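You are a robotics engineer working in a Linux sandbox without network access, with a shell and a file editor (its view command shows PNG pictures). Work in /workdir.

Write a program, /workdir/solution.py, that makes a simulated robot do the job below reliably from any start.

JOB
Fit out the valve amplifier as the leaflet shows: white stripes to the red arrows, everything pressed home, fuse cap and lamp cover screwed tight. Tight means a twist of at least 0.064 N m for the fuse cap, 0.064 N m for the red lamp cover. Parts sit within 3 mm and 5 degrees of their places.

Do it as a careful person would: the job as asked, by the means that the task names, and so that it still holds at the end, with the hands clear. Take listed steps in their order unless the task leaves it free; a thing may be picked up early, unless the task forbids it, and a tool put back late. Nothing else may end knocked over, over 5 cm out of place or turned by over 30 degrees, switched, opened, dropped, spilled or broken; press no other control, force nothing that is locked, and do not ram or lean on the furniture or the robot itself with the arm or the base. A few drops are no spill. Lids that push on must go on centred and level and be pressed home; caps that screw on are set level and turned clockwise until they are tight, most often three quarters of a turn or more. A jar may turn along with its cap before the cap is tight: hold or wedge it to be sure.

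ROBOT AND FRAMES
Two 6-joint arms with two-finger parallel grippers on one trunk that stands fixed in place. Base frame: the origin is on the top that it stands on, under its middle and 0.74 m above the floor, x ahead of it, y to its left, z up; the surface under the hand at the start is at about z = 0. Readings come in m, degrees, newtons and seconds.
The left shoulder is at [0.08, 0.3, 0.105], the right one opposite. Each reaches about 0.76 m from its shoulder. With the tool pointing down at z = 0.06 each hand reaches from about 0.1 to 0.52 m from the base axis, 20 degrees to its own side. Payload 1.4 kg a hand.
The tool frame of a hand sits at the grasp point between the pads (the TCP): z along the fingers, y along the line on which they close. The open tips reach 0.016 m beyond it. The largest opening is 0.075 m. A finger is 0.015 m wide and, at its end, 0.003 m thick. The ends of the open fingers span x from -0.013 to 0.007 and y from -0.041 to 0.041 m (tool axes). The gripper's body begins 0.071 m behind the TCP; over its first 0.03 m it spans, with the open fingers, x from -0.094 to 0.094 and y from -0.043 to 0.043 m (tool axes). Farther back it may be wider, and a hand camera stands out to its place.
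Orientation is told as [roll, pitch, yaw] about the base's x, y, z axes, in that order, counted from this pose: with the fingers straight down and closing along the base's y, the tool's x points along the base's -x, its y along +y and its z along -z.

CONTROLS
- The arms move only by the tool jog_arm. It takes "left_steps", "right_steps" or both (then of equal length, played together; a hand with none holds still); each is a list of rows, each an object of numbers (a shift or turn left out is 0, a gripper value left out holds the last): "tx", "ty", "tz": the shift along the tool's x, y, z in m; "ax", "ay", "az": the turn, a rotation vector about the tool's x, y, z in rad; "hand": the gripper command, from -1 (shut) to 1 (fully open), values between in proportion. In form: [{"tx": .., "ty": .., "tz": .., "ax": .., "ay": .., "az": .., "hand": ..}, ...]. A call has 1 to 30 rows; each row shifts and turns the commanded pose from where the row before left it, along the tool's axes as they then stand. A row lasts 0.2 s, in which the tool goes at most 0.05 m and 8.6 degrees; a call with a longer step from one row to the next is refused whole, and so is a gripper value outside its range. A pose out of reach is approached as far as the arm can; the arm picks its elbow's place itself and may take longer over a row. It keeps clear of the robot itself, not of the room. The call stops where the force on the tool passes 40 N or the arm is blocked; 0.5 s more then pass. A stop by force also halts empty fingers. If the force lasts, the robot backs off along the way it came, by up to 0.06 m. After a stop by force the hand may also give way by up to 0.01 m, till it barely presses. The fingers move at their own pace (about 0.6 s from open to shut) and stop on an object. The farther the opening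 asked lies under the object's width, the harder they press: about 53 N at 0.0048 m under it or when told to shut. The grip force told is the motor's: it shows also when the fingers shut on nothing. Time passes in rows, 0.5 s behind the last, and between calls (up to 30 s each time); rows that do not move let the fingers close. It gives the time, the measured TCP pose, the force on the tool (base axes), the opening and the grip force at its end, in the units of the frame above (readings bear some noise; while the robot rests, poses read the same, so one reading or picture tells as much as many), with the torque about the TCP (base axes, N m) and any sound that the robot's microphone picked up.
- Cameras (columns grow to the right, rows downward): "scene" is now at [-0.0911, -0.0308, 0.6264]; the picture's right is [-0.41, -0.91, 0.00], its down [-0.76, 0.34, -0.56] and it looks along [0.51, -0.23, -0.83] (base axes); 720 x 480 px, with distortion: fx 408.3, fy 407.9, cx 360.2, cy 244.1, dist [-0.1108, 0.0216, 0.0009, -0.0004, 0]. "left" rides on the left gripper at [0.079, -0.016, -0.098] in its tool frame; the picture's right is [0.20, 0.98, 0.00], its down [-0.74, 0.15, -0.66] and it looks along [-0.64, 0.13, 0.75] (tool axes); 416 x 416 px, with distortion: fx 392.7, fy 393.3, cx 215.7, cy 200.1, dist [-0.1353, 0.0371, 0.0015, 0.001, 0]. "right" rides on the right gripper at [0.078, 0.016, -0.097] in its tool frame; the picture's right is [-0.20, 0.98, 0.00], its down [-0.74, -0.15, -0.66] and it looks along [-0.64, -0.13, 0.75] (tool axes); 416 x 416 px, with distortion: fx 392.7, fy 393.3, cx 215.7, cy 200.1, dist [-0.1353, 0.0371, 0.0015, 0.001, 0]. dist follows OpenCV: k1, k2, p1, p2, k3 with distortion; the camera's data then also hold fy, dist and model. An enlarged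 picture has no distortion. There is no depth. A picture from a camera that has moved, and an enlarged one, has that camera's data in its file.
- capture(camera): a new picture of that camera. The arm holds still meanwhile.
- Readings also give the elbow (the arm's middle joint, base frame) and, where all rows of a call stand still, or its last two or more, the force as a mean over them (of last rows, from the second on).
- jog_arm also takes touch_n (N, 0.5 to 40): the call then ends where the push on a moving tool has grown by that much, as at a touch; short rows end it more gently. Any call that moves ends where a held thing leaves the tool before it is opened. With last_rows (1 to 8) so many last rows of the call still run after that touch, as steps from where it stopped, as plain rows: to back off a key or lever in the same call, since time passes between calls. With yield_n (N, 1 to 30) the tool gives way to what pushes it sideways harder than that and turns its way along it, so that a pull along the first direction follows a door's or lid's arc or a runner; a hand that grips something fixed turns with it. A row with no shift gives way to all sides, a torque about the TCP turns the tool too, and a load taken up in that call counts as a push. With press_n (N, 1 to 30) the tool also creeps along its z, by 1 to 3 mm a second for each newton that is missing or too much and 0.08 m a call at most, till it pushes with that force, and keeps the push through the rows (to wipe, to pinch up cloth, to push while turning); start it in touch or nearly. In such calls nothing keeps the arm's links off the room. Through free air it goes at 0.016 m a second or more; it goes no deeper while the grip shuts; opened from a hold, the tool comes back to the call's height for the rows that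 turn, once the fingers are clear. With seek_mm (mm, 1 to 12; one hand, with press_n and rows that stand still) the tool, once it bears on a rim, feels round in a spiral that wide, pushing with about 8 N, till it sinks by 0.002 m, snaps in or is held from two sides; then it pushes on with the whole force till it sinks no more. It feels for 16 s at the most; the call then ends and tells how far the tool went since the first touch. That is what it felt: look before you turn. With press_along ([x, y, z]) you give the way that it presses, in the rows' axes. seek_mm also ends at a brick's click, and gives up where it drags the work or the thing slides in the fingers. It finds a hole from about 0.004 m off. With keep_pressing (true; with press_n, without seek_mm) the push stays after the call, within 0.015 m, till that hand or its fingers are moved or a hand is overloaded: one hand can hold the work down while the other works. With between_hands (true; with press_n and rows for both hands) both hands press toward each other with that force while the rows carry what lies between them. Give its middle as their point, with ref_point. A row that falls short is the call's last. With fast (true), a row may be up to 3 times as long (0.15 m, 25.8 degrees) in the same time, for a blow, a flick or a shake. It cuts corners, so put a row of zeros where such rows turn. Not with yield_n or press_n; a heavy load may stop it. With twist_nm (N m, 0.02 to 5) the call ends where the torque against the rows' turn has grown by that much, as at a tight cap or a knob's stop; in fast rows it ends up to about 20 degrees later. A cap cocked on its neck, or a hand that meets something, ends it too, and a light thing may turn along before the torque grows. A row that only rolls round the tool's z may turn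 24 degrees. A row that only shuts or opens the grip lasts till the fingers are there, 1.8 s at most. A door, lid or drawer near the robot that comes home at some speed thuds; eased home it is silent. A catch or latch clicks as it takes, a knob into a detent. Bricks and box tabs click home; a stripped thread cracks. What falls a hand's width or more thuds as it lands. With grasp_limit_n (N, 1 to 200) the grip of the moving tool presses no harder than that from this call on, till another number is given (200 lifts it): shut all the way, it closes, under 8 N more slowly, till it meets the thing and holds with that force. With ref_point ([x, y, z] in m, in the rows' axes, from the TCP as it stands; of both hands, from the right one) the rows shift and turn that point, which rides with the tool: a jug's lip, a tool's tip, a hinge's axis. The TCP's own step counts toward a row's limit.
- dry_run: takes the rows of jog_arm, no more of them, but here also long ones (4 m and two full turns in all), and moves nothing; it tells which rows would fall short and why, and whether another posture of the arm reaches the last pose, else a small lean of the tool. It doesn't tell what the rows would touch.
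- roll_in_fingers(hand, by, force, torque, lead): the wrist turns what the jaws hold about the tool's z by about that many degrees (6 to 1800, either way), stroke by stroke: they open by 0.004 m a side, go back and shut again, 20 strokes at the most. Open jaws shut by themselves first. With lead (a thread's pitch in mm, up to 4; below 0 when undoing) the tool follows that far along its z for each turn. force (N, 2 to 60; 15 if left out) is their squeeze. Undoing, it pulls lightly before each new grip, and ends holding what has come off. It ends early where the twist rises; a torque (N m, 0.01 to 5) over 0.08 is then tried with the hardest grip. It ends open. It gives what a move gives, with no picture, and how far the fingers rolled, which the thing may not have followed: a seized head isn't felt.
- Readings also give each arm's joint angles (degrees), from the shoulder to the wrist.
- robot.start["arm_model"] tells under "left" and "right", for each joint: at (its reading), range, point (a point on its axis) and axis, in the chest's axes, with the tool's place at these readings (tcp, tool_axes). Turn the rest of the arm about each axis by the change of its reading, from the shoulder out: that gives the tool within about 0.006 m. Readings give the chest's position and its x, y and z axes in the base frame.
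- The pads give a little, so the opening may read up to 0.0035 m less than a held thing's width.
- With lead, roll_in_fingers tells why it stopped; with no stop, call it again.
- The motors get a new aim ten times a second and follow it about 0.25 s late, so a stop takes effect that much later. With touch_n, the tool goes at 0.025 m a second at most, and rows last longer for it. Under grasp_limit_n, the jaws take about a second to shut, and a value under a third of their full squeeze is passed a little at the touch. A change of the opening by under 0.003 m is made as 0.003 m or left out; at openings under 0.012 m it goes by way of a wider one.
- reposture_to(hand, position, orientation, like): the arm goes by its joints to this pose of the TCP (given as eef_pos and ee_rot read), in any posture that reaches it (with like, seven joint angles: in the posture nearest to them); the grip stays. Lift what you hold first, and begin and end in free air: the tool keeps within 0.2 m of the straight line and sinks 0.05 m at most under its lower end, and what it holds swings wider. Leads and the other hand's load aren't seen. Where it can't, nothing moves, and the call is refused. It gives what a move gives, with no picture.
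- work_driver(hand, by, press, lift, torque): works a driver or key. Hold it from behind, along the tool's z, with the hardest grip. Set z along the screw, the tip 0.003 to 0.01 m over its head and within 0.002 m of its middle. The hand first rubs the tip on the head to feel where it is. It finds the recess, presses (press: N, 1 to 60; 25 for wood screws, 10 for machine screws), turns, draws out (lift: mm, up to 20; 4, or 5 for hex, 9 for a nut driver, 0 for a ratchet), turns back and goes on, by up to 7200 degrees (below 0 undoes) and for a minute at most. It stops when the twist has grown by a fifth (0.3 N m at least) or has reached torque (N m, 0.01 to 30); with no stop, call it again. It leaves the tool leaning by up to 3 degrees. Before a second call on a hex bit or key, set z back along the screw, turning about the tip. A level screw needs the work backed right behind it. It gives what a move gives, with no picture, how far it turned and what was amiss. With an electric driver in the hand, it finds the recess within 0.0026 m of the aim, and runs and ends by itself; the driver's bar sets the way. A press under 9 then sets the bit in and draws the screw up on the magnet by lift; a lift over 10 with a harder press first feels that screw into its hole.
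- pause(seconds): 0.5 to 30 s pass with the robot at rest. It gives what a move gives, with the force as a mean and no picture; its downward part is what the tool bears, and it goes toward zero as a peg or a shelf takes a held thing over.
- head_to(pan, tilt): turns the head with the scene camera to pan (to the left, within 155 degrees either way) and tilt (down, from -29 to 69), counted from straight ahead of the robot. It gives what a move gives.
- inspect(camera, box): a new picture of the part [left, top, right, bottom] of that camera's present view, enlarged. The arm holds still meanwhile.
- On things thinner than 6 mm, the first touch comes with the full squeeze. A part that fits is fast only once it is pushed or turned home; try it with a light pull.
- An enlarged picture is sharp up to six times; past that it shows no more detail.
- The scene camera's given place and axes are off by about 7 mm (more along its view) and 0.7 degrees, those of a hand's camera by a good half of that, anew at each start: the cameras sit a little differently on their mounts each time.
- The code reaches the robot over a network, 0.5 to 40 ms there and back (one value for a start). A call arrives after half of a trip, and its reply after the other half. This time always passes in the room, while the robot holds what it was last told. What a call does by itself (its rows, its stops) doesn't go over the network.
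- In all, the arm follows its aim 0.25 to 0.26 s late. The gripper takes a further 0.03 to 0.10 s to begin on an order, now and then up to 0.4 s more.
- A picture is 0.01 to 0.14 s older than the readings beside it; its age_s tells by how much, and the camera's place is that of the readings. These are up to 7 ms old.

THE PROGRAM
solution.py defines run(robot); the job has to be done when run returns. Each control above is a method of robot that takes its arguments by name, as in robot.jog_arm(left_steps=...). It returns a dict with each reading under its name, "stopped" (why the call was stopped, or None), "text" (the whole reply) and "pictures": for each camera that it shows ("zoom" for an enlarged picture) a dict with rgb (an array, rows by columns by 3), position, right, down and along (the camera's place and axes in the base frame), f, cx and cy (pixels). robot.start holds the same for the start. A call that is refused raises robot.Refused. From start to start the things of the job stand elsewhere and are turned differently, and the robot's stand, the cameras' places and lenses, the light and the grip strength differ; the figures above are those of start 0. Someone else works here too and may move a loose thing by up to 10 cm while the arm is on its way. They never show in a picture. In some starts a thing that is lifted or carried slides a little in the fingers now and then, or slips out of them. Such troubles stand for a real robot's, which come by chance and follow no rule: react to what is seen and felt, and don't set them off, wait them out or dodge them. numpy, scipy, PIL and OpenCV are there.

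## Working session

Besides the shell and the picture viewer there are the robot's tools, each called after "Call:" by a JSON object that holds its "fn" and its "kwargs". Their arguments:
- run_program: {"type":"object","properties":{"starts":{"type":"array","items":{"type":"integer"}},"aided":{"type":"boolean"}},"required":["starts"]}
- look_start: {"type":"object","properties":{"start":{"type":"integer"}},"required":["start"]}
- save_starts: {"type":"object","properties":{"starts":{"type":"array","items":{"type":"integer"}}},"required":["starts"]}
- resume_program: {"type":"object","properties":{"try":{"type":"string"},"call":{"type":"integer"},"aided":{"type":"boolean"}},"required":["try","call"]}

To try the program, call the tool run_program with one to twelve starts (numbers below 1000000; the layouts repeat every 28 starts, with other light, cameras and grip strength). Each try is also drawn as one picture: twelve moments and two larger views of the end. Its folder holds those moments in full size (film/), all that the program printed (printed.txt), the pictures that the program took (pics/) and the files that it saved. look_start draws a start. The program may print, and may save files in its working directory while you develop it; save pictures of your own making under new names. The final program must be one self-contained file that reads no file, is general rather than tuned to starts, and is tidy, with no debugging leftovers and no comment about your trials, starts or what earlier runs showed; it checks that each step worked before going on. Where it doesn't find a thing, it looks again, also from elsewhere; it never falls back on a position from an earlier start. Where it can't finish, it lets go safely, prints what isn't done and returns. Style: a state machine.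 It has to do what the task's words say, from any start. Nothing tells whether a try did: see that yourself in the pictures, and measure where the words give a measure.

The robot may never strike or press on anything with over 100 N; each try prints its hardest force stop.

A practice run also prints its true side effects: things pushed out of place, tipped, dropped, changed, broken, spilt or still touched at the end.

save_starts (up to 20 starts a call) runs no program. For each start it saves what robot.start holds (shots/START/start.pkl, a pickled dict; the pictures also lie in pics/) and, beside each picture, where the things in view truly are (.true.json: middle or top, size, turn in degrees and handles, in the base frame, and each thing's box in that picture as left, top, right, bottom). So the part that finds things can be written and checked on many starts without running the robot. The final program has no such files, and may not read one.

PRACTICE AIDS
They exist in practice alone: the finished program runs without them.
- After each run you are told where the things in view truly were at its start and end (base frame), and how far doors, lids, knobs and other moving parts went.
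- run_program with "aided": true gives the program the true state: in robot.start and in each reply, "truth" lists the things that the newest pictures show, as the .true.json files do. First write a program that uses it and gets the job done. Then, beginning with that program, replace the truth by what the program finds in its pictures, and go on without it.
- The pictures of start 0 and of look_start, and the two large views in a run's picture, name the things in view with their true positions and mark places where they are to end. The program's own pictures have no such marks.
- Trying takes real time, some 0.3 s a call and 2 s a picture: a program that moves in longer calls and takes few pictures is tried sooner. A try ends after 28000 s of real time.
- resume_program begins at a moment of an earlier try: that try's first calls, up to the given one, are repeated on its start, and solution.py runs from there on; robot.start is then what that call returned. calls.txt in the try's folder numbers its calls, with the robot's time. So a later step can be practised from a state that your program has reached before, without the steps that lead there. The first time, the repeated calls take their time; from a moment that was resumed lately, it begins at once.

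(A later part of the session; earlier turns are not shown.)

```bash
cd /workdir; cat src/85_hands.py
```

```text
# ----------------------------------------------------------------------------
# Taking parts, putting them down and fitting them
# ----------------------------------------------------------------------------

SCREWING_SQUEEZE, TIGHT_TWIST, THREAD_ANGLE = 40.0, 0.17, 3.1 * 360 * DEG
LIGHT_PUSH, PUSHES_IN_HAND, PUSHES_ON_TOP = 2.0, (9, 18, 23), (18, 25, 30, 34)
TRIES_ASIDE = (0.0, 0.0, 0.6, -0.6, 0.0)


class Hands:
    """The work of the hand that holds a part."""

    def __init__(self, rig, bench, arms, eyes):
        self.rig, self.bench, self.arms, self.eyes = rig, bench, arms, eyes
        self.opening, self.width = FULL_OPENING, 0.0

    def settle_at(self, tool, speed=0.06, tolerance=0.0015):
        """Glides to a pose and makes up for what the arm stays short of it."""
        rig, side = self.rig, self.arms.side
        lead = rig.lead_toward(side, tool)
        rig.glide(side, tool, speed, lead)
        if np.linalg.norm(rig.tool(side)[:3, 3] - tool[:3, 3]) > tolerance:
            rig.glide(side, tool, speed, np.clip(lead + joints_for(side, tool) - rig.joints(side), -3 * JOINT_LAG, 3 * JOINT_LAG))

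    def come_to(self, pick):
        """Brings the open hand from just short of a hold into it."""
        rig, side = self.rig, pick.side
        self.opening = pick.opening
        if abs(rig.aim[side] - pick.opening) > 0.002:
            rig.set_fingers(side, pick.opening)
        rig.glide(side, shifted(pick.tool, 0.7 * pick.way))
        self.settle_at(pick.tool)

    def take(self, part, pick):
        rig, arms, side = self.rig, self.arms, pick.side
        self.come_to(pick)
        rig.set_fingers(side, 0.0)
        grip, height = pinched(part.kind, inverse(rig.tool(side)) @ part.frame)
        self.width = rig.width(side)
        if not 2 * part.kind.radius_at(height + np.array([-0.006, 0.006])).min() - 0.0037 < self.width < pick.opening - 0.003:
            raise Trouble(f"the fingers did not close on the {part.kind.name}")
        arms.held, arms.grip, part.handled = part, grip, True

    def holds(self):
        return self.arms.held is not None and self.rig.width(self.arms.side) > 0.6 * self.width

    def make_sure_of_hold(self):
        if not self.holds():
            raise Trouble(f"the {self.arms.held.kind.name} has slipped out of the fingers")

    def foot(self):
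        return apply(self.rig.tool(self.arms.side), self.arms.grip[:3, 3])

    def push(self, force):
        return self.rig.push(self.arms.side, self.arms.grip[:3, 3], force)

    def lift(self, straight):
        """Draws the part straight up by so much, or else takes the best way into the clear; it is let go if it is stuck."""
        rig, side, part, start = self.rig, self.arms.side, self.arms.held, self.foot()[2]
        tool = rig.tool(side)
        way = straight * UP if straight else way_off(rig.calibration, self.arms.router(side, self.width), tool, HOVER)[0]
        rig.glide(side, shifted(tool, way), 0.06)
        if self.foot()[2] < start + straight - 0.012 and self.push(-PUSHES_IN_HAND[-1]) < start + 0.006:
            self.let_go()
            raise Trouble(f"the {part.kind.name} is stuck")
        self.arms.follow()
        self.make_sure_of_hold()
        part.seat = None

    def let_go(self):
        rig, arms, part = self.rig, self.arms, self.arms.held
        rig.ease(arms.side)
        rig.set_fingers(arms.side, self.opening)
        arms.held = None
        self.back_off(part)

    def back_off(self, part):
        rig, side = self.rig, self.arms.side
        tool = rig.tool(side)
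        way, _ = way_from(rig.calibration, self.bench, part, side, self.opening, tool)
        rig.glide(side, shifted(tool, way))

    def put_back(self, pick):
        """Returns what the hand holds to where it was taken."""
        if np.linalg.norm(self.rig.tool(pick.side)[:3, 3] - pick.tool[:3, 3]) > 0.05:
            self.arms.travel(pick.side, joints_for(pick.side, shifted(pick.tool, pick.way)))
        self.settle_at(pick.tool, 0.04, 0.004)
        self.arms.follow()
        self.let_go()

    def lookouts(self, place, frame):
        """Tool poses from which to aim at a place: right over it, or first drawn back if the part would hide it."""
        arms, calibration = self.arms, self.rig.calibration
        over = shifted(frame, place.lift * UP) @ inverse(arms.grip)
        if isinstance(place, (Hole, Seat)) and over[2, 0] > 0.45:
            tools = shifted(over, np.array([[0.0], [0.02]]) * UP - (0.026 + arms.held.kind.radius) * unit(over[:3, 0] * (1, 1, 0)))
            yield from tools[room_for(calibration, arms.router(arms.side, self.width), tools) > 0.005][:1]
        yield over

    def aim(self, place, frame, level=None):
        """Looks at the held part and its place; returns the pose in which it is to end there."""
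        bench, part, foot = self.bench, self.arms.held, frame[:3, 3]
        self.make_sure_of_hold()
        if isinstance(place, Rest):
            sight = self.eyes.look_in_hand(level=level)
            if isinstance(place, Hole):
                self.eyes.find_rack(sight, 0.002 if level is None else 0.004)
                self.arms.follow()
                foot = bench.hole_near(foot)
        else:
            post = np.array([*foot[:2], DECK_Z])
            sight = self.eyes.look_in_hand(post + 0.01 * np.vstack([circle(4), 2.5 * UP]), level)
            if place.holder:
                foot = foot + self.eyes.find_holder(sight, place.holder, post) - post
        keyed = isinstance(place, Seat) and part.kind.stripe
        return along_axis(frame[:3, 2], foot, (frame if keyed else part.frame)[:3, 0])

    def line_up(self, place, frame):
        """Moves the part until it shows right over its place; returns the pose in which it is to end."""
        rig, arms = self.rig, self.arms
        for _ in range(3):
            frame = self.aim(place, frame)
            column = shifted(frame @ inverse(arms.grip), np.linspace(place.lift, 0, 4)[:, None] * UP)
            step = step_between(rig.tool(arms.side), column[0])
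            room = room_for(rig.calibration, empty_hand(arms.side, self.width, self.bench.obstacles([arms.held])), column)
            if room.min() < -0.0015 or np.linalg.norm(step[3:]) > 30 * DEG:
                raise Trouble(f"the {arms.held.kind.name} sits too differently in the fingers")
            if np.linalg.norm(step[:3]) < 0.005 and np.linalg.norm(step[3:]) < 5 * DEG:
                break
            rig.glide(arms.side, column[0], lead=rig.lead_toward(arms.side, column[0]))
        return frame

    def tool_at(self, frame, height):
        """The tool's pose with the part over its own, and its foot so high."""
        return shifted(frame, (height - frame[2, 3]) * UP) @ inverse(self.arms.grip)

    def lower_in(self, place, frame):
        """Lowers the part past each ledge from a hover just over it, stirring it where it is held up; returns whether it is down.

        What goes over something is always stirred on the last ledge, as that is too low to be told by the height alone.
        """
        rig, arms = self.rig, self.arms
        for ledge, floor in zip(place.ledges, [*np.add(place.ledges[1:], 0.004), frame[2, 3]]):
            descent = Descent(rig, arms.side, arms.grip[:3, 3], self.tool_at(frame, ledge + 0.004))
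            descent.hover_at(descent.target, place.play / 2)
            height, past = descent.feel_down(ledge, floor), max(ledge - 0.005, floor + 0.002)
            for anyway in (ledge == place.ledges[-1] < place.rim, False):
                if (anyway or height > past) and not rig.latches():
                    height = self.stir(frame, height, 0.001 + 3 * place.play)
            if height > past or rig.latches():
                return rig.latches() != 0
        return True

    def stir(self, frame, height, radius):
        """Draws the foot to and fro through its place in ever new directions, under a light push; returns how high it then is."""
        side, foot, middle = self.arms.side, self.arms.grip[:3, 3], self.tool_at(frame, height)
        ways = np.repeat(circle(16)[7 * np.arange(9) % 16], 3, axis=0) * np.resize([0.4, 1, 1], 27)[:, None]
        self.rig.jog(side, [bent(side, joints_for(side, shifted(middle, radius * way)), foot, LIGHT_PUSH * (0.5 * way - 1.5 * UP))
                            for way in [*ways, 0 * UP]])
        return self.push(4 * LIGHT_PUSH)

    def slanted(self, place, frame, way, tilt, along, height):
        """The tool's pose with the part leaning by a share of the slant, and its foot so far along a way and so high."""
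        turn = Rotation.from_rotvec(tilt * np.copysign(place.slant, place.slide) * np.cross(UP, way)).as_matrix()
        return pose(turn @ frame[:3, :3], np.append(frame[:2, 3], height) + along * way) @ inverse(self.arms.grip)

    def slides(self, place, frame):
        """The ways along which the arm has room to slide the part in; best are those in the arm's own plane."""
        arms, reach = self.arms, abs(place.slide)
        across = link_frames(arms.side, joints_for(arms.side, self.tool_at(frame, place.rim)))[0][:3, 1]
        router = empty_hand(arms.side, self.width, self.bench.obstacles([arms.held]))
        for line in (np.cross(UP, across), across) if reach else ():
            ways = [way for way in (line, -line) if room_for(self.rig.calibration, router, np.array(
                [self.slanted(place, frame, way, 1, along, place.rim + up) for along, up in ((-reach, 0.015), (reach / 2, -0.003))])).min() > 0.002]
            if ways:
                return ways
        return []

    def slide_in(self, place, frame, way):
        """Draws the leaning part over the rim until its edge catches in the hole, and rights it; returns whether it is in."""
        rig, side, foot, reach = self.rig, self.arms.side, self.arms.grip[:3, 3], abs(place.slide)

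        def posture(tilt, along, height, force=0 * UP):
            return bent(side, joints_for(side, self.slanted(place, frame, way, tilt, along * reach, height)), foot, force)

        top = place.rim + 0.003 + 1.5 * reach * np.sin(place.slant)
        rig.jog(side, [posture(0, 0, top + 0.003), posture(0.5, -0.5, top + 0.005)])
        descent = Descent(rig, side, foot, self.slanted(place, frame, way, 1, -reach, top))
        descent.hover_at(descent.target, reach / 3)
        rig.jog(side, descent.lead + [posture(1, -1, (top + place.rim) / 2), posture(1, -1, place.rim - 0.001),
                                      posture(1, -1, place.rim - 0.001, -LIGHT_PUSH / 2 * UP)])
        touch = min(self.foot()[2], place.rim + 0.002) - 0.001
        drawing = [posture(1, 1.4 * share - 1, touch, LIGHT_PUSH * (share * way - UP)) for share in (0.25, 0.5, 0.75, 1)]
        righting = [posture(tilt, 0.4, touch - 0.002 * (1 - tilt), LIGHT_PUSH * (way - UP)) for tilt in (0.8, 0.6, 0.4, 0.2, 0, 0)]
        rig.jog(side, descent.lead * (1, 0, 0, 0, 1, 1) + (drawing + righting))
        height = self.push(2 * LIGHT_PUSH)
        if height > max(touch - 0.0028, place.rim - 0.005):
            return False
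        rig.glide(side, shifted(rig.tool(side), min(frame[2, 3] - height - 0.001, -0.002) * UP), 0.025)
        return self.foot()[2] < max(touch - 0.0055, frame[2, 3] + 0.003)

    def touch_rim(self, place, frame):
        """Sets the part down on the rim beside the hole, to learn how high its foot is; returns whether it has met the rim."""
        rig, side = self.rig, self.arms.side
        beside_hole = shifted(frame, 2 * place.slide * unit(rig.tool(side)[:3, 1] * (1, 1, 0)))
        descent = Descent(rig, side, self.arms.grip[:3, 3], self.tool_at(beside_hole, place.rim + 0.008))
        descent.hover_at(descent.target, 0.001)
        return descent.feel_down(place.rim, place.rim - 0.011) > place.rim - 0.008

    def feed_in(self, place, frame):
        """Gets the part into its place in light touches, with a new look after each miss; returns its pose there."""
        self.rig.heard = ""
        for attempt, aside in enumerate(TRIES_ASIDE):
            ways = self.slides(place, frame)
            if ways:
                way = ways[attempt % len(ways)]
                is_down = self.slide_in(place, shifted(frame, aside * place.slide * np.cross(UP, ways[0])), way)
            else:
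                is_down = self.lower_in(place, frame)
            if is_down and (isinstance(place, Hole) or np.linalg.norm((self.foot() - frame[:3, 3])[:2]) < 0.007):
                return frame
            on_rim = self.foot()[2] > place.rim - 0.004
            if not on_rim and ways:
                self.lift(place.rim + 0.012 - self.foot()[2])
                on_rim = self.touch_rim(place, frame)
            if not on_rim:
                self.lift(place.rim + 0.012 - self.foot()[2])
            frame = self.aim(place, frame, place.rim if on_rim else None)
        raise Trouble(f"the {self.arms.held.kind.name} does not go in")

    def put_down(self, rest, frame):
        arms, part = self.arms, self.arms.held
        if isinstance(rest, Hole):
            frame = self.feed_in(rest, self.line_up(rest, frame))
        else:
            try:
                frame = self.line_up(rest, frame)
            except Mistaken:
                part.handled = part.oriented = False
            self.settle_at(shifted(frame, -0.0015 * UP) @ inverse(arms.grip), 0.04, 0.004)
        self.make_sure_of_hold()
        arms.follow()
        part.move_to(frame[:3, 3], frame[:3, 2])
        part.examined = part.handled and frame[2, 2] > 0.99
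        self.let_go()

    def press_home(self, seat):
        """Pushes the part till it snaps in, as hard as fingers and wrist allow; or lightly to its level, if it does not snap."""
        rig, arms = self.rig, self.arms
        if seat.snaps:
            for force in np.unique(np.minimum(PUSHES_IN_HAND, rig.most_push(arms.side, arms.grip[:3, 3]))):
                if not rig.latches():
                    self.push(force)
            if rig.latches() < 0:
                raise Trouble(f"the {seat.kind.name} has loosened what is under it")
        elif not any(self.foot()[2] < seat.level + 0.002 or self.push(force) < seat.level + 0.003 for force in (5, 10)):
            raise Trouble(f"the {seat.kind.name} does not go home")

    def insert(self, seat, frame):
        part = self.arms.held
        frame = self.line_up(seat, frame)
        if part.kind.stripe and not part.stripe_seen:
            raise Trouble(f"the stripe of the {part.kind.name} does not show")
        frame = self.feed_in(seat, frame)
        part.seat = seat
        self.press_home(seat)
        part.frame = frame
        self.let_go()
        part.frame = shifted(frame, -seat.drop * UP)

    def press_on_top(self, part, pick):
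        """Pushes a part that is in its seat with the fingertips, ever harder, till it snaps."""
        rig, side, tips = self.rig, pick.side, TIP_Z * UP
        rig.heard, self.opening, above = "", pick.opening, shifted(pick.tool, 0.006 * UP)
        rig.glide(side, shifted(above, 0.007 * UP))
        descent = Descent(rig, side, tips, above)
        descent.hover_at(above, 0.001)
        descent.sink(0.009)
        is_there = rig.push(side, tips, 9) > part.point(part.kind.length)[2] - 0.007
        for force in PUSHES_ON_TOP:
            if is_there and rig.latches() < 1:
                rig.push(side, tips, force)
        rig.ease(side)
        rig.glide(side, shifted(rig.tool(side), 0.008 * UP))
        self.back_off(part)
        if not is_there:
            raise Mistaken(f"no {part.kind.name} is under the fingertips")

    def twist_after(self, side, postures):
        """Turns what the fingers hold; returns the torque that this takes, which is endless where they skid round it."""
        try:
            self.rig.jog(side, postures, fast=True)
        except Trouble:
            if "left the tool" in str(self.rig.reply["stopped"]):
                return np.inf
            raise
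        return self.rig.twist(side)

    def screw_tight(self, part, pick, arc):
        """Turns a cap clockwise in strokes along an arc of tool poses, till its thread is used up and it is tight twice running.

        The twist that counts as tight is the one asked for and the friction of the wrist on top.
        """
        rig, side = self.rig, pick.side
        ahead, back = joints_for(side, shifted(arc, -0.003 * UP)), joints_for(side, arc)
        self.come_to(pick)
        turned, twists = 0.0, []
        while turned < 2 * THREAD_ANGLE:
            rig.set_fingers(side, 0.0, SCREWING_SQUEEZE)
            if rig.width(side) < 0.0135:
                raise Mistaken(f"no {part.kind.name} is between the fingers")
            for rows in np.array_split(np.arange(len(arc))[::-2][::-1], 1 + len(arc) // 12):
                twists.append(self.twist_after(side, ahead[rows]))
            turned += (len(arc) - 1) * ARC_STEP
            rig.set_fingers(side, pick.opening)
            rig.relax(side)
            if turned > THREAD_ANGLE and min(twists[-2:]) > TIGHT_TWIST:
                return self.back_off(part)
            rig.jog(side, np.concatenate([back[::-3], back[[0, 0]]]), fast=True)
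        raise Trouble(f"the {part.kind.name} does not get tight")
```

```bash
cd /workdir; cat src/90_job.py
```

```text
# ----------------------------------------------------------------------------
# The job
# ----------------------------------------------------------------------------

MOST_SETBACKS, MOST_SETBACKS_OF_SEAT, MOST_LEGS = 60, 12, 110
MOST_STRIPE_ERROR = 4 * DEG


class State(enum.Enum):
    """Each state is worked by the job's method of that name, which returns the next state."""

    PREPARE = "prepare"
    SURVEY = "survey"
    SEARCH = "search"
    CHOOSE = "choose"
    APPROACH = "approach"
    GRASP = "grasp"
    CARRY = "carry"
    SET_DOWN = "set_down"
    INSERT = "insert"
    CONFIRM = "confirm"
    PRESS = "press"
    SCREW = "screw"
    RECOVER = "recover"
    FINISH = "finish"
    DONE = "done"


class Job:
    def __init__(self, robot):
        self.rig, self.seats = Rig(robot), leaflet_seats()
        self.bench = self.arms = self.eyes = self.hands = None
        self.seat = self.part = self.plan = self.pick = self.place = self.frame = self.goal = None
        self.may_seat = self.calibrated = False
        self.failed_in = self.trouble = None
        self.setbacks = self.legs = self.rack_tries = self.seat_tries = 0

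    def run(self):
        state = State.PREPARE
        while state is not State.DONE:
            try:
                state = getattr(self, state.value)()
            except Trouble as trouble:
                print(f"{state.value}: {trouble}")
                self.setbacks += 1
                if state is not State.RECOVER:
                    self.failed_in, self.trouble = state, trouble
                state = State.RECOVER if self.setbacks < MOST_SETBACKS else State.FINISH

    def future_solids(self, seats):
        return [solid for seat in seats if not seat.done for solid in Part(seat.kind, seat.frame(self.bench.chassis)).solids()]

    def plan_for(self, part, seat):
        return Plan(self.rig.calibration, self.bench, part, [seat], self.future_solids(self.seats))

    # Getting to know the bench

    def prepare(self):
        rig = self.rig
        place = find_chassis(rig.lenses["scene"])
        for y in (0.0, -0.3, 0.3):
            place = place or find_chassis(rig.turn_head(np.array([0.35, y, 0.0])))
        if place is None:
            print("The chassis is nowhere to be seen.")
            return State.FINISH
        rig.calibration.place_chassis(*place)
        self.bench = Bench(rig.calibration.chassis)
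        self.arms = Arms(rig, self.bench)
        self.eyes = Eyes(rig, self.bench, self.arms)
        self.hands = Hands(rig, self.bench, self.arms, self.eyes)
        self.arms.park_both()
        self.eyes.calibrate()
        self.calibrated = True
        return State.SURVEY

    def survey(self):
        self.arms.park_both()
        self.eyes.survey()
        return State.SEARCH

    def search(self):
        wanted = any(self.bench.missing(seat.kind) for seat in self.seats if not seat.done)
        return State.SEARCH if wanted and self.eyes.search() else State.CHOOSE

    # Choosing what to do next

    def choose(self):
        open_seats = [seat for seat in self.seats if not seat.done]
        due = [seat for seat in open_seats if seat.step == open_seats[0].step and seat.setbacks < MOST_SETBACKS_OF_SEAT]
        if not due or self.legs > MOST_LEGS:
            return State.FINISH
        self.seat = min(due, key=lambda seat: (self.bench.part_in(seat) is None, seat.setbacks // 2))
        self.part = self.bench.part_in(self.seat)
        if self.part and self.part.fitted:
            return State.PRESS if self.seat.snaps else State.SCREW
        for part in self.bench.loose():
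            if part.sure and not part.safe and self.gets_shut_in(part) and self.move_aside(part):
                return State.APPROACH
        parts = [self.part] if self.part else [part for part in self.bench.loose(self.seat.kind) if not part.seat]
        choices = []
        for part in parts:
            plan = self.plan_for(part, self.seat)
            pick = plan.pick(True, self.rig)
            if pick and pick.cost < HOPELESS:
                choices.append((pick.cost + part.setbacks + 5 * (not part.sure), plan, pick))
        if not any(part.sure for part in parts) and (not choices or self.seat.setbacks % 4 == 2):
            self.seat.setbacks += 3
            return State.SURVEY
        if choices:
            _, self.plan, self.pick = min(choices, key=lambda choice: choice[0])
            self.part, self.may_seat = self.plan.part, True
            return State.APPROACH
        for thing in (self.seat, *parts):
            thing.setbacks += 1
        near = [(min(np.linalg.norm(other.middle - part.middle) for part in parts), other) for other in self.bench.loose()]
        for distance, other in sorted(near, key=lambda entry: entry[0]):
            if 0 < distance < 0.12 and self.move_aside(other):
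                return State.APPROACH
        return State.CHOOSE

    def gets_shut_in(self, part):
        """Whether the parts that are fitted before this one would leave no good hold on it; it is asked only once."""
        own = [seat for seat in self.seats if seat.kind is part.kind and not seat.done]
        part.safe = True
        if not own:
            return False
        before = self.future_solids([seat for seat in self.seats if seat.step <= own[0].step and own != [seat]])
        if gaps(before, part.middle[None] + 0.05 * UP, 0.09, floor=False) > 0.05:
            return False
        ways = Reaches(self.rig.calibration, self.bench.obstacles([part]) + before, part, [rest_of(part)[0]], grasps_of(part.kind), 0.3)
        return ways.cost.min(initial=np.inf) > 1.1

    def move_aside(self, part):
        """Plans to bring a part to a good rest before its turn; returns whether that can be done."""
        self.plan = self.plan_for(part, min((seat for seat in self.seats if seat.kind is part.kind), key=lambda seat: seat.done))
        self.part, self.may_seat = part, False
        self.pick = self.plan.pick(False, self.rig)
        return self.pick is not None and self.pick.cost < HOPELESS

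    # One leg of a part's way

    def approach(self):
        """Looks at the part from just short of the hold, until the best hold is the one that the hand is at."""
        rig, arms, part = self.rig, self.arms, self.part
        self.legs += 1
        for looks in range(1, 8):
            self.goal = self.pick.side, joints_for(self.pick.side, self.pick.tool)
            hovers = part.examined and (part.oriented or part.kind is not SHIELD)
            if not hovers:
                self.eyes.examine(part)
                part.setbacks += part.kind is SHIELD and not part.oriented
            else:
                hover = shifted(self.pick.tool, self.pick.way)
                arms.travel(self.pick.side, joints_for(self.pick.side, hover), self.pick.opening)
                self.eyes.check(part)
            self.pick = self.plan.pick(self.may_seat, rig, max(looks - 1, 1))
            if self.pick is None:
                raise Trouble(f"there is no hold on the {part.kind.name}")
            step = step_between(rig.tool(arms.side), shifted(self.pick.tool, self.pick.way))
            if hovers and self.pick.side == arms.side and np.linalg.norm(step[:3]) < 0.02 and np.linalg.norm(step[3:]) < 20 * DEG:
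                return State.GRASP
        raise Trouble(f"no hold on the {part.kind.name} stays good")

    def grasp(self):
        self.hands.take(self.part, self.pick)
        self.hands.lift(self.part.depth)
        self.eyes.look_in_hand()
        self.rack_tries, self.seat_tries = 2, (2 * self.part.stripe_seen if self.part.kind.stripe else 3) * self.may_seat
        return State.CARRY

    def carry(self):
        arms = self.arms
        puts = self.plan.puts(arms.side, self.pick.opening, arms.grip, self.seat_tries > 0, self.rack_tries > 0)
        for self.place, self.frame in itertools.islice(puts, 12):
            self.goal = arms.side, joints_for(arms.side, self.frame @ inverse(arms.grip))
            for tool in self.hands.lookouts(self.place, self.frame):
                if arms.can_reach(joints_for(arms.side, tool)):
                    if isinstance(self.place, Hole):
                        self.eyes.look_at_rack(self.goal[1])
                        self.hands.make_sure_of_hold()
                    arms.travel(arms.side, joints_for(arms.side, tool))
                    return State.SET_DOWN if isinstance(self.place, Rest) else State.INSERT
        self.hands.put_back(self.pick)
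        raise Trouble(f"there is no place for the {self.part.kind.name} as it was held")

    def set_down(self):
        self.hands.put_down(self.place, self.frame)
        return State.CHOOSE

    def insert(self):
        self.hands.insert(self.seat, self.frame)
        return State.CONFIRM

    # Making a part fast in its seat

    def confirm(self):
        """Sees whether the part sits as it should. One that is still to be pressed or screwed will be felt for."""
        part, seat, latched = self.part, self.seat, self.rig.latches() > 0
        self.goal, seen = None, self.eyes.find_seated(part)
        if seen is None and part.kind in (FUSE, BULB):
            self.eyes.view(part)
            seen = self.eyes.find_seated(part)
            if seen is None:
                raise Mistaken(f"the {part.kind.name} does not show in its seat")
        if seen and seen.stripe_seen and not seat.redone:
            if abs(heading((inverse(seat.frame(self.bench.chassis)) @ seen.frame)[:3, 0])) > MOST_STRIPE_ERROR:
                part.frame, part.fitted, seat.redone = along_axis(UP, part.frame[:3, 3], seen.frame[:3, 0]), False, True
                raise Trouble(f"the stripe of the {part.kind.name} is off the arrow")
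        part.fitted, seat.done = True, latched if seat.snaps else part.kind in (FUSE, BULB)
        return State.CHOOSE

    def hover_at(self, pick):
        """Brings the hand to just short of a hold on the seated part; returns how far that shows from where it was expected."""
        part = self.part
        if pick is None:
            raise Trouble(f"there is no room to make the {part.kind.name} fast")
        part.shunned.append((pick.side, joints_for(pick.side, pick.tool)))
        self.arms.travel(pick.side, joints_for(pick.side, shifted(pick.tool, pick.way)), pick.opening)
        seen = self.eyes.find_seated(part)
        shift = (seen.middle - part.middle) * (1, 1, 0) if seen else 0 * UP
        pick.tool = shifted(pick.tool, shift)
        return shift

    def press(self):
        pick = pressing_hold(self.rig.calibration, self.bench, self.part)
        self.hover_at(pick)
        self.hands.press_on_top(self.part, pick)
        if self.rig.latches() < 1:
            self.part.fitted = False
            raise Trouble(f"the {self.part.kind.name} does not snap home")
        return State.CONFIRM

    def screw(self):
        pick, arc = turning_hold(self.rig.calibration, self.bench, self.part)
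        shift = self.hover_at(pick)
        self.hands.screw_tight(self.part, pick, shifted(arc, shift))
        self.seat.done = True
        return State.CHOOSE

    # When something has not worked

    def recover(self):
        rig, arms, hands, part = self.rig, self.arms, self.hands, self.part
        for side in SIDES:
            rig.relax(side)
        if not self.calibrated:
            return State.PREPARE if self.setbacks < 3 else State.FINISH
        if self.failed_in in (State.SURVEY, State.SEARCH, State.CHOOSE):
            return State.CHOOSE
        if self.goal:
            part.shunned.append(self.goal)
        part.setbacks += 1
        self.seat.setbacks += self.may_seat or part.seat is self.seat
        self.goal, mistaken = None, isinstance(self.trouble, Mistaken)
        if hands.holds() and self.failed_in is State.GRASP:
            part.handled, part.oriented = part.handled and not mistaken, part.oriented and not mistaken
            hands.put_back(self.pick)
        elif hands.holds():
            return self.carry_on()
        elif self.failed_in not in (State.APPROACH, State.CONFIRM):
            if arms.held or part.fitted and mistaken:
                self.eyes.give_up(part)
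            arms.held = None
            rig.set_fingers(arms.side, max(hands.opening, rig.width(arms.side)))
            hands.back_off(part)
        elif self.failed_in is State.CONFIRM and mistaken:
            self.eyes.give_up(part)
        part.examined = part.seat is not None
        return State.SEARCH

    def carry_on(self):
        """Takes the held part off the place where it has failed, to try there anew or somewhere else."""
        failed_in, self.failed_in = self.failed_in, State.CARRY
        if failed_in in (State.SET_DOWN, State.INSERT):
            self.rack_tries -= failed_in is State.SET_DOWN
            self.seat_tries -= failed_in is State.INSERT
            self.hands.lift(max(self.frame[2, 3] + self.place.lift - self.hands.foot()[2], 0.002))
            if failed_in is State.INSERT and self.part.kind is SHIELD and self.rig.latches() < 0:
                self.rig.heard, self.seat_tries = "", 0
                next(seat for seat in self.seats if seat.place == self.seat.place).done = False
        return State.CARRY

    def finish(self):
        try:
            if self.hands and self.hands.holds():
                self.seat_tries = self.rack_tries = 0
                self.carry()
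                self.set_down()
            if self.arms:
                self.arms.park_both()
        except Trouble as trouble:
            print(f"finish: {trouble}")
        for seat in self.seats:
            if not seat.done:
                print(f"Not done: step {seat.step}, a {seat.kind.name}.")
        return State.DONE


def run(robot):
    Job(robot).run()
```

```bash
cd /workdir; cat src/80_eyes.py
```

```text
# ----------------------------------------------------------------------------
# Moving the arms about, and looking
# ----------------------------------------------------------------------------

class Arms:
    """Moves one arm at a time among all that is known, with the other one parked."""

    def __init__(self, rig, bench):
        self.rig, self.bench = rig, bench
        self.side, self.held, self.grip = "right", None, None
        self.unexplored = [box(bench.chassis, (-0.2, -0.6, -0.1), (0.5, 0.6, 0.11))]

    def router(self, side, opening):
        on_tool, other = hand_spheres(side, opening), other_side(side)
        if self.held and side == self.side:
            spheres = self.held.spheres()
            on_tool = np.vstack([on_tool, np.column_stack([apply(self.grip, spheres[:, :3]), spheres[:, 3]])])
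        return Router(side, self.bench.obstacles([self.held]) + self.unexplored + idle_arm(other, self.rig.joints(other)), on_tool)

    def move(self, side, goal, opening=None, tries=3):
        router = self.router(side, min(self.rig.width(side), opening or FULL_OPENING))
        try:
            self.rig.jog(side, router.rows(router.route(self.rig.joints(side), goal)), opening, fast=True)
        except Astray:
            if tries == 1:
                raise
            self.move(side, goal, opening, tries - 1)

    def park(self, side):
        if sweep(self.rig.joints(side), PARK) > 1:
            self.move(side, PARK)

    def park_both(self):
        for side in (self.side, other_side(self.side)):
            self.park(side)

    def can_reach(self, goal):
        try:
            self.router(self.side, self.rig.width(self.side)).route(self.rig.joints(self.side), goal)
        except Trouble:
            return False
        return True

    def travel(self, side, goal, opening=None):
        self.park(other_side(side))
        self.side = side
        self.move(side, goal, opening)

    def follow(self):
        """Brings the held part's pose up to date; returns the tool's."""
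        tool = self.rig.tool(self.side)
        self.held.frame = tool @ self.grip
        return tool

    def views(self, side, point, distances):
        """Postures in which the hand's camera looks at a point from clear air, and its poses there."""
        swing, slope, roll, distance = (grid.ravel() for grid in np.meshgrid(
            heading(circle(18)), np.array([5, 20, 35, 48]) * DEG, heading(circle(18)), distances))
        turns = axis_turn(2, swing) @ axis_turn(1, slope) @ axis_turn(2, roll) @ TOOL_DOWN
        cameras = pose(turns, point + distance[:, None] * (0.12 * turns[..., 1] - turns[..., 2]))
        joints = joints_for(side, cameras @ inverse(self.rig.calibration.mount(side)))
        good = np.flatnonzero(joint_margin(joints) > 6 * DEG)
        router = self.router(side, self.rig.width(side)) if self.held else empty_hand(side, FULL_OPENING, self.bench.obstacles() + self.unexplored)
        good = good[router.gaps(joints[good]) > 0.025]
        return joints[good], cameras[good]


class Eyes:
    """Keeps the bench and the calibration up to date from pictures."""

    def __init__(self, rig, bench, arms):
        self.rig, self.bench, self.arms = rig, bench, arms
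        self.gains = {camera: np.ones(3) for camera in rig.lenses}
        self.unseen = np.zeros((0, 3))

    def screens(self, camera, without=(), fixtures=None):
        rig, solids = self.rig, list(self.bench.fixtures() if fixtures is None else fixtures)
        solids += [solid for part in self.bench.parts if part.sure and part not in without for solid in part.solids()]
        solids += [solid for side in SIDES for solid in arm_solids(side, rig.joints(side))[:1 if side == camera else None]]
        fingers = [corners for side in SIDES for corners in finger_corners(rig.tool(side), rig.width(side))]
        return Screens([solid.corners() for solid in solids] + fingers)

    def sight(self, picture, without=(), fixtures=None):
        screens = self.screens(picture.camera, without, fixtures)
        gains = white_balance(picture, self.bench.chassis, screens)
        if gains is not None:
            self.gains[picture.camera] = gains
        return Sight(picture, self.gains[picture.camera], screens)

    def register(self, picture, reach):
        """Takes in the marks of the chassis that a picture shows; returns how many."""
        return self.rig.calibration.take_in(picture, self.screens(picture.camera), reach)

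    # Calibrating

    def calibrate(self):
        rig, bench = self.rig, self.bench
        rig.turn_head(bench.chassis[:3, 3])
        corners = apply(bench.chassis, [(x, y, DECK_Z) for x in (-0.09, 0.09) for y in (-0.17, 0.17)])
        if not self.register(rig.look_closely("scene", corners), 0.025):
            raise Trouble("the chassis does not show clearly")
        for side in SIDES:
            bench.move_chassis(rig.calibration.chassis)
            self.calibrate_arm(side)
        rig.calibration.fix_chassis()
        bench.move_chassis(rig.calibration.chassis)

    def calibrate_arm(self, side):
        """Looks at the chassis in postures that differ as much as they can."""
        rig, used, pictures, good = self.rig, [], [], 0
        for y in (0.1, -0.1, 0.05, -0.05, 0.0, 0.1, -0.1, 0.05, -0.05):
            joints, cameras = self.arms.views(side, apply(self.bench.chassis, (0, y + 0.03 * SIDES[side], DECK_Z)), (0.22, 0.28, 0.36))
            if len(joints) and good < 5:
                novelty = np.min([np.minimum(abs(joints - before)[:, 3:], 50 * DEG).sum(1) for before in used], 0) if used else 0
                best = np.argmin(8 * cameras[:, 2, 3] + 4 * cameras[:, 2, 2] + sweep(joints, rig.joints(side)) / 10 - novelty / (30 * DEG))
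                used.append(joints[best])
                self.arms.travel(side, joints[best], FULL_OPENING)
                pictures.append(rig.look(side))
                good += self.register(pictures[-1], 0.025) > 0
        self.arms.park(side)
        rig.calibration.take_in_fingertips(pictures + [rig.look(side)], rig.width(side))
        if good < 2:
            raise Trouble(f"the {side} hand's camera does not find the chassis")

    # Finding parts

    def survey(self):
        """Goes over the whole mat with the head's camera."""
        rig, bench, wide, tiles = self.rig, self.bench, [], []
        for y in (-0.39, -0.165, 0.51, 0.285, 0.06):
            wide.append(rig.turn_head(apply(bench.chassis, (0, y, 0))))
            for x in (-0.23, 0, 0.24):
                tile = rig.look_closely("scene", apply(bench.chassis, [(x + u, y + v, 0.02) for u in (-0.12, 0.12) for v in (-0.113, 0.113)]), 0.05)
                if tile:
                    self.register(tile, 0.012)
                    tiles.append(tile)
        rig.calibration.head_moved()
        for picture in wide + tiles:
            rig.calibration.locate(picture)
        sights = [self.sight(picture, fixtures=bench.fixtures()[:-4]) for picture in wide + tiles]
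        bench.rack = fit_outline(sights, bench.rack, board_outline(RACK_HALF, RACK_TOP), "wood")
        bench.tray = fit_outline(sights, bench.tray, board_outline(TRAY_HALF, TRAY_TOP), "wood")
        bench.leaflet = fit_outline(sights, bench.leaflet, leaflet_outline, "pale")
        sights, screens = sights[len(wide):], self.screens("scene")
        for sight in sights:
            sight.screens = screens
        self.find_rack(max(sights, key=lambda sight: len(rack_holes(sight, bench.rack)[0])), 0.02)
        self.arms.unexplored, self.unseen = [], bench.ground_cells()
        self.take_stock(sights)

    def take_stock(self, sights):
        """Adds the missing parts that show to the bench, in the place of doubtful ones, and strikes off the ground that was seen."""
        bench = self.bench
        bench.parts = [part for part in bench.parts if part.sure or not any(sight.sees(part.middle) for sight in sights)]
        fuse = find_fuse(sights, bench) if bench.missing(FUSE) else None
        bench.parts += [fuse] if fuse else []
        kinds = KINDS
        while kinds:
            found = [part for part in find_parts(sights, bench, [kind for kind in kinds if bench.missing(kind) > 0])
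                     if not any(overlap(part, other) or overlap(other, part) for other in bench.parts)]
            bench.parts += found
            kinds = [kind for kind in KINDS if any(part.kind is kind and part.sure for part in found)]
        ranked = sorted(bench.parts, key=lambda part: -part.quality - part.fitted)
        bench.parts = [part for kind in KINDS for part in [part for part in ranked if part.kind is kind][:kind.count]]
        for sight in sights:
            pixels = sight.picture.project(self.unseen)
            bare = (sight.share(pixels, COLOURS.index("ground")) > 0.6) | (sight.picture.camera != "scene")
            self.unseen = self.unseen[~(bare & sight.picture.holds(pixels, 25) & sight.sees(self.unseen))]

    def review(self, picture, chosen=None):
        """Measures the loose parts that a hand's picture shows whole, gives up those that are gone, and takes in new ones."""
        sight = self.sight(picture)
        for part in self.bench.loose():
            sight.screens = self.screens(picture.camera, [part])
            whole = sight.sees(part.corners() + 0.002 * UP).mean() > 0.8 and picture.scale_at(part.middle) < 0.0009
            if part is chosen or whole and not part.examined and not part.in_rack:
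                met = refit(sight, self.bench, part)
                part.quality = max(met, part.quality)
                if met < DOUBTFUL * part.kind.least:
                    self.give_up(part)
        if chosen in self.bench.parts:
            self.bench.parts = [part for part in self.bench.parts if part is chosen or part.handled or not overlap(chosen, part)]
        sight.screens = self.screens(picture.camera)
        self.take_stock([sight])

    def give_up(self, part):
        """Strikes a part off the bench and marks the ground round it to be searched."""
        self.bench.parts.remove(part)
        cells = self.bench.ground_cells()
        far = np.linalg.norm(self.unseen - part.middle, axis=1) >= 0.13
        self.unseen = np.vstack([self.unseen[far], cells[np.linalg.norm(cells - part.middle, axis=1) < 0.13]])

    def search(self):
        """Looks with a hand's camera at the likeliest ground not yet seen; returns whether there was any."""
        rig, bench = self.rig, self.bench
        sure = [solid for part in bench.parts if part.sure for solid in part.solids()]
        while len(self.unseen):
            weights = bench.chance_of_parts(self.unseen) * (gaps(sure, self.unseen[:, None], 0.006, floor=False) > 0)
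            for part in bench.parts:
                weights += (not part.sure) * 5 * (np.linalg.norm(self.unseen - part.middle, axis=1) < 0.025)
            apart = np.linalg.norm(self.unseen[:, None] - self.unseen, axis=-1)
            centre = np.argmax((apart < 0.07) @ weights)
            if weights[apart[centre] < 0.07].sum() < 2:
                break
            target, near, choices = self.unseen[centre], apart[centre] < 0.16, []
            screens = Screens([solid.corners() for solid in bench.fixtures() + sure])
            for side in SIDES:
                joints, cameras = self.arms.views(side, target, (0.24, 0.32))
                effort = sweep(joints, rig.joints(side)) / 60 + 0.1 * (side != self.arms.side)
                for index in np.argsort(effort + cameras[:, 2, 2])[:120:2]:
                    pixels = rig.lenses[side].project(self.unseen[near], cameras[index])
                    shows = rig.lenses[side].holds(pixels, 30) & (pixels[:, 1] < 280) & ~screens.hide(cameras[index, :3, 3], self.unseen[near])
                    choices.append((weights[near] @ shows * np.exp(-effort[index]), side, joints[index]))
            gain, side, joints = max(choices, key=lambda choice: choice[0], default=(0, None, None))
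            if gain > 1:
                self.arms.travel(side, joints, FULL_OPENING)
                picture = rig.look(side)
                self.register(picture, 0.008)
                self.review(picture)
                self.unseen = self.unseen[np.linalg.norm(self.unseen - target, axis=1) > 0.02]
                return True
            self.unseen = self.unseen[apart[centre] > 0.04]
        return False

    # Looking at the rack

    def find_rack(self, sight, doubt):
        """Measures the rack, which may be off by so much; returns whether enough of its holes show."""
        holes, pixels = rack_holes(sight, self.bench.rack)
        rack = self.rig.calibration.take_in_rack(sight.picture, self.bench.rack, holes, pixels, doubt) if len(holes) > 1 else None
        if rack is not None:
            self.bench.move_rack(rack)
        return rack is not None

    def look_at_rack(self, posture):
        """Measures the rack from above, past the held part, with the arm near to the posture in which it is to work there."""
        rig, arms, side = self.rig, self.arms, self.arms.side
        holes = apply(self.bench.rack, np.insert(RACK_HOLES, 2, RACK_TOP + 0.002, axis=1))
        joints, cameras = arms.views(side, holes.mean(0), (0.24, 0.3))
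        mount = rig.calibration.mount(side)
        points = apply(mount @ inverse(cameras), (holes[:, None] + 0.014 * circle(4)).reshape(-1, 3))
        hand = Screens(finger_corners(pose(), rig.width(side)) + [Part(arms.held.kind, arms.grip).corners()])
        lens, screens = rig.lenses[side], Screens([solid.corners() for solid in self.bench.obstacles([arms.held])])
        shows = lens.holds(lens.project(points, mount), 4) & ~hand.hide(mount[:3, 3], points)
        shows = shows.reshape(len(joints), -1, 4).all(-1)
        costs = abs(joints - posture) @ (3, 1, 1, 1, 2, 1) / (30 * DEG)
        near = np.argsort(costs - shows.sum(1))[:30]
        counts = [np.sum(shows[index] & ~screens.hide(cameras[index, :3, 3], holes)) for index in near]
        for index in near[np.argsort(costs[near] - 5 * np.sqrt(counts))][:9:4]:
            if arms.can_reach(joints[index]):
                arms.travel(side, joints[index])
                arms.follow()
                if self.find_rack(self.sight(self.look_with_hand()), 0.008):
                    return

    # Looking at one part

    def look_with_hand(self):
        picture = self.rig.look(self.arms.side)
        self.register(picture, 0.008)
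        return picture

    def view(self, part):
        """Brings a hand's camera to a clear view of a part's side, and of its end if that tells which way round it is."""
        rig, choices = self.rig, []
        screens, slant = Screens([solid.corners() for solid in self.bench.obstacles([part])]), 0.6 if part.kind is SHIELD else 0.0
        for side, distances in itertools.product(SIDES, ((0.2, 0.26), (0.33, 0.4))):
            joints, cameras = self.arms.views(side, part.middle, distances)
            facing = unit(cameras[:, :3, 3] - part.middle) @ part.frame[:3, 2]
            costs = sweep(joints, rig.joints(side)) / 15 + (side != self.arms.side) + 4 * np.maximum(abs(abs(facing) - slant), 0.3 - slant / 3)
            for index in np.argsort(costs)[:40]:
                upper_arm = Screens([idle_arm(side, joints[index])[0].corners()])
                hidden = np.any([some.hide(cameras[index, :3, 3], part.corners() + 0.002 * UP) for some in (screens, upper_arm)], 0).mean()
                choices.append((costs[index] + 10 * hidden + 15 * distances[0], side, joints[index]))
        if choices:
            _, side, joints = sorted(choices, key=lambda choice: choice[0])[min(7 * part.setbacks, len(choices) - 1)]
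            self.arms.travel(side, joints, FULL_OPENING)

    def examine(self, part):
        self.view(part)
        self.review(self.look_with_hand(), part)
        if part not in self.bench.parts:
            raise Trouble(f"no {part.kind.name} shows where it was expected")
        part.examined = True

    def check(self, part):
        """Measures a part once more from just short of the hold on it."""
        bench, picture = self.bench, self.look_with_hand()
        sight = self.sight(picture, [part])
        if part.in_rack:
            self.find_rack(sight, 0.005)
        met = refit(sight, bench, part, 0.002)
        if met < DOUBTFUL * part.kind.least and sight.sees(part.corners() + 0.002 * UP).mean() > 0.45:
            part.examined = False
            raise Trouble(f"the {part.kind.name} does not show from above the hold")
        foot, axis = bench.rested(part)
        if met > part.kind.least:
            part.frame = self.rig.calibration.take_in_level(picture, part.middle, foot[2] + axis[2] * part.kind.length / 2) @ part.frame

    def look_in_hand(self, target=None, level=None):
        """Measures how the part sits between the fingers, with its foot on the level if that is known.

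        Returns the sight, which also takes in the target.
        """
        arms, rig, part = self.arms, self.rig, self.arms.held
        arms.follow()
        picture = self.look_with_hand()
        tool = arms.follow()
        if part.kind.length < 0.05:
            picture = rig.look_closely(arms.side, np.vstack([part.corners()] + ([] if target is None else [target])), 0.008) or picture
        sight = self.sight(picture, [part])
        if fit_held(sight, part, tool) < 0.5 * part.kind.least:
            raise Mistaken(f"what the fingers hold does not look like the {part.kind.name}")
        if level is not None:
            ray = part.frame[:3, 3] - sight.eye
            part.frame = shifted(part.frame, ray * np.clip((level - part.frame[2, 3]) / ray[2], -0.015, 0.015))
        if part.kind.stripe:
            find_stripe(sight, part)
        arms.grip = inverse(tool) @ part.frame
        sight.screens = self.screens(arms.side, fixtures=[])
        return sight

    def find_holder(self, sight, kind, place):
        """Where the foot of a holder on the deck shows."""
        frame, met = fit_edges(sight, kind, pose(place=place), place, 0.0018 * np.eye(6)[:2])
        return frame[:3, 3] if met > DOUBTFUL * kind.least else place

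    def find_seated(self, part):
        """A part in its seat as the hand's camera shows it from close by, or None where no such part shows."""
        rig, picture = self.rig, self.look_with_hand()
        if part.kind.length < 0.05:
            picture = rig.look_closely(self.arms.side, part.corners(), 0.015) or picture
        sight = self.sight(picture, [part])
        moves, starts = np.diag([0.001, 0.001, 0.0015, 1.5 * DEG, 1.5 * DEG, 0]), np.vstack([2 * circle(4), -1.5 * UP, 2.5 * UP])
        frame, met = fit_near(sight, part.kind, part.frame, part.frame[:3, 3], moves, starts @ np.eye(3, 6))
        seen = Part(part.kind, frame)
        if part.kind.stripe:
            find_stripe(sight, seen)
        return seen if met > 0.85 * part.kind.least else None
```

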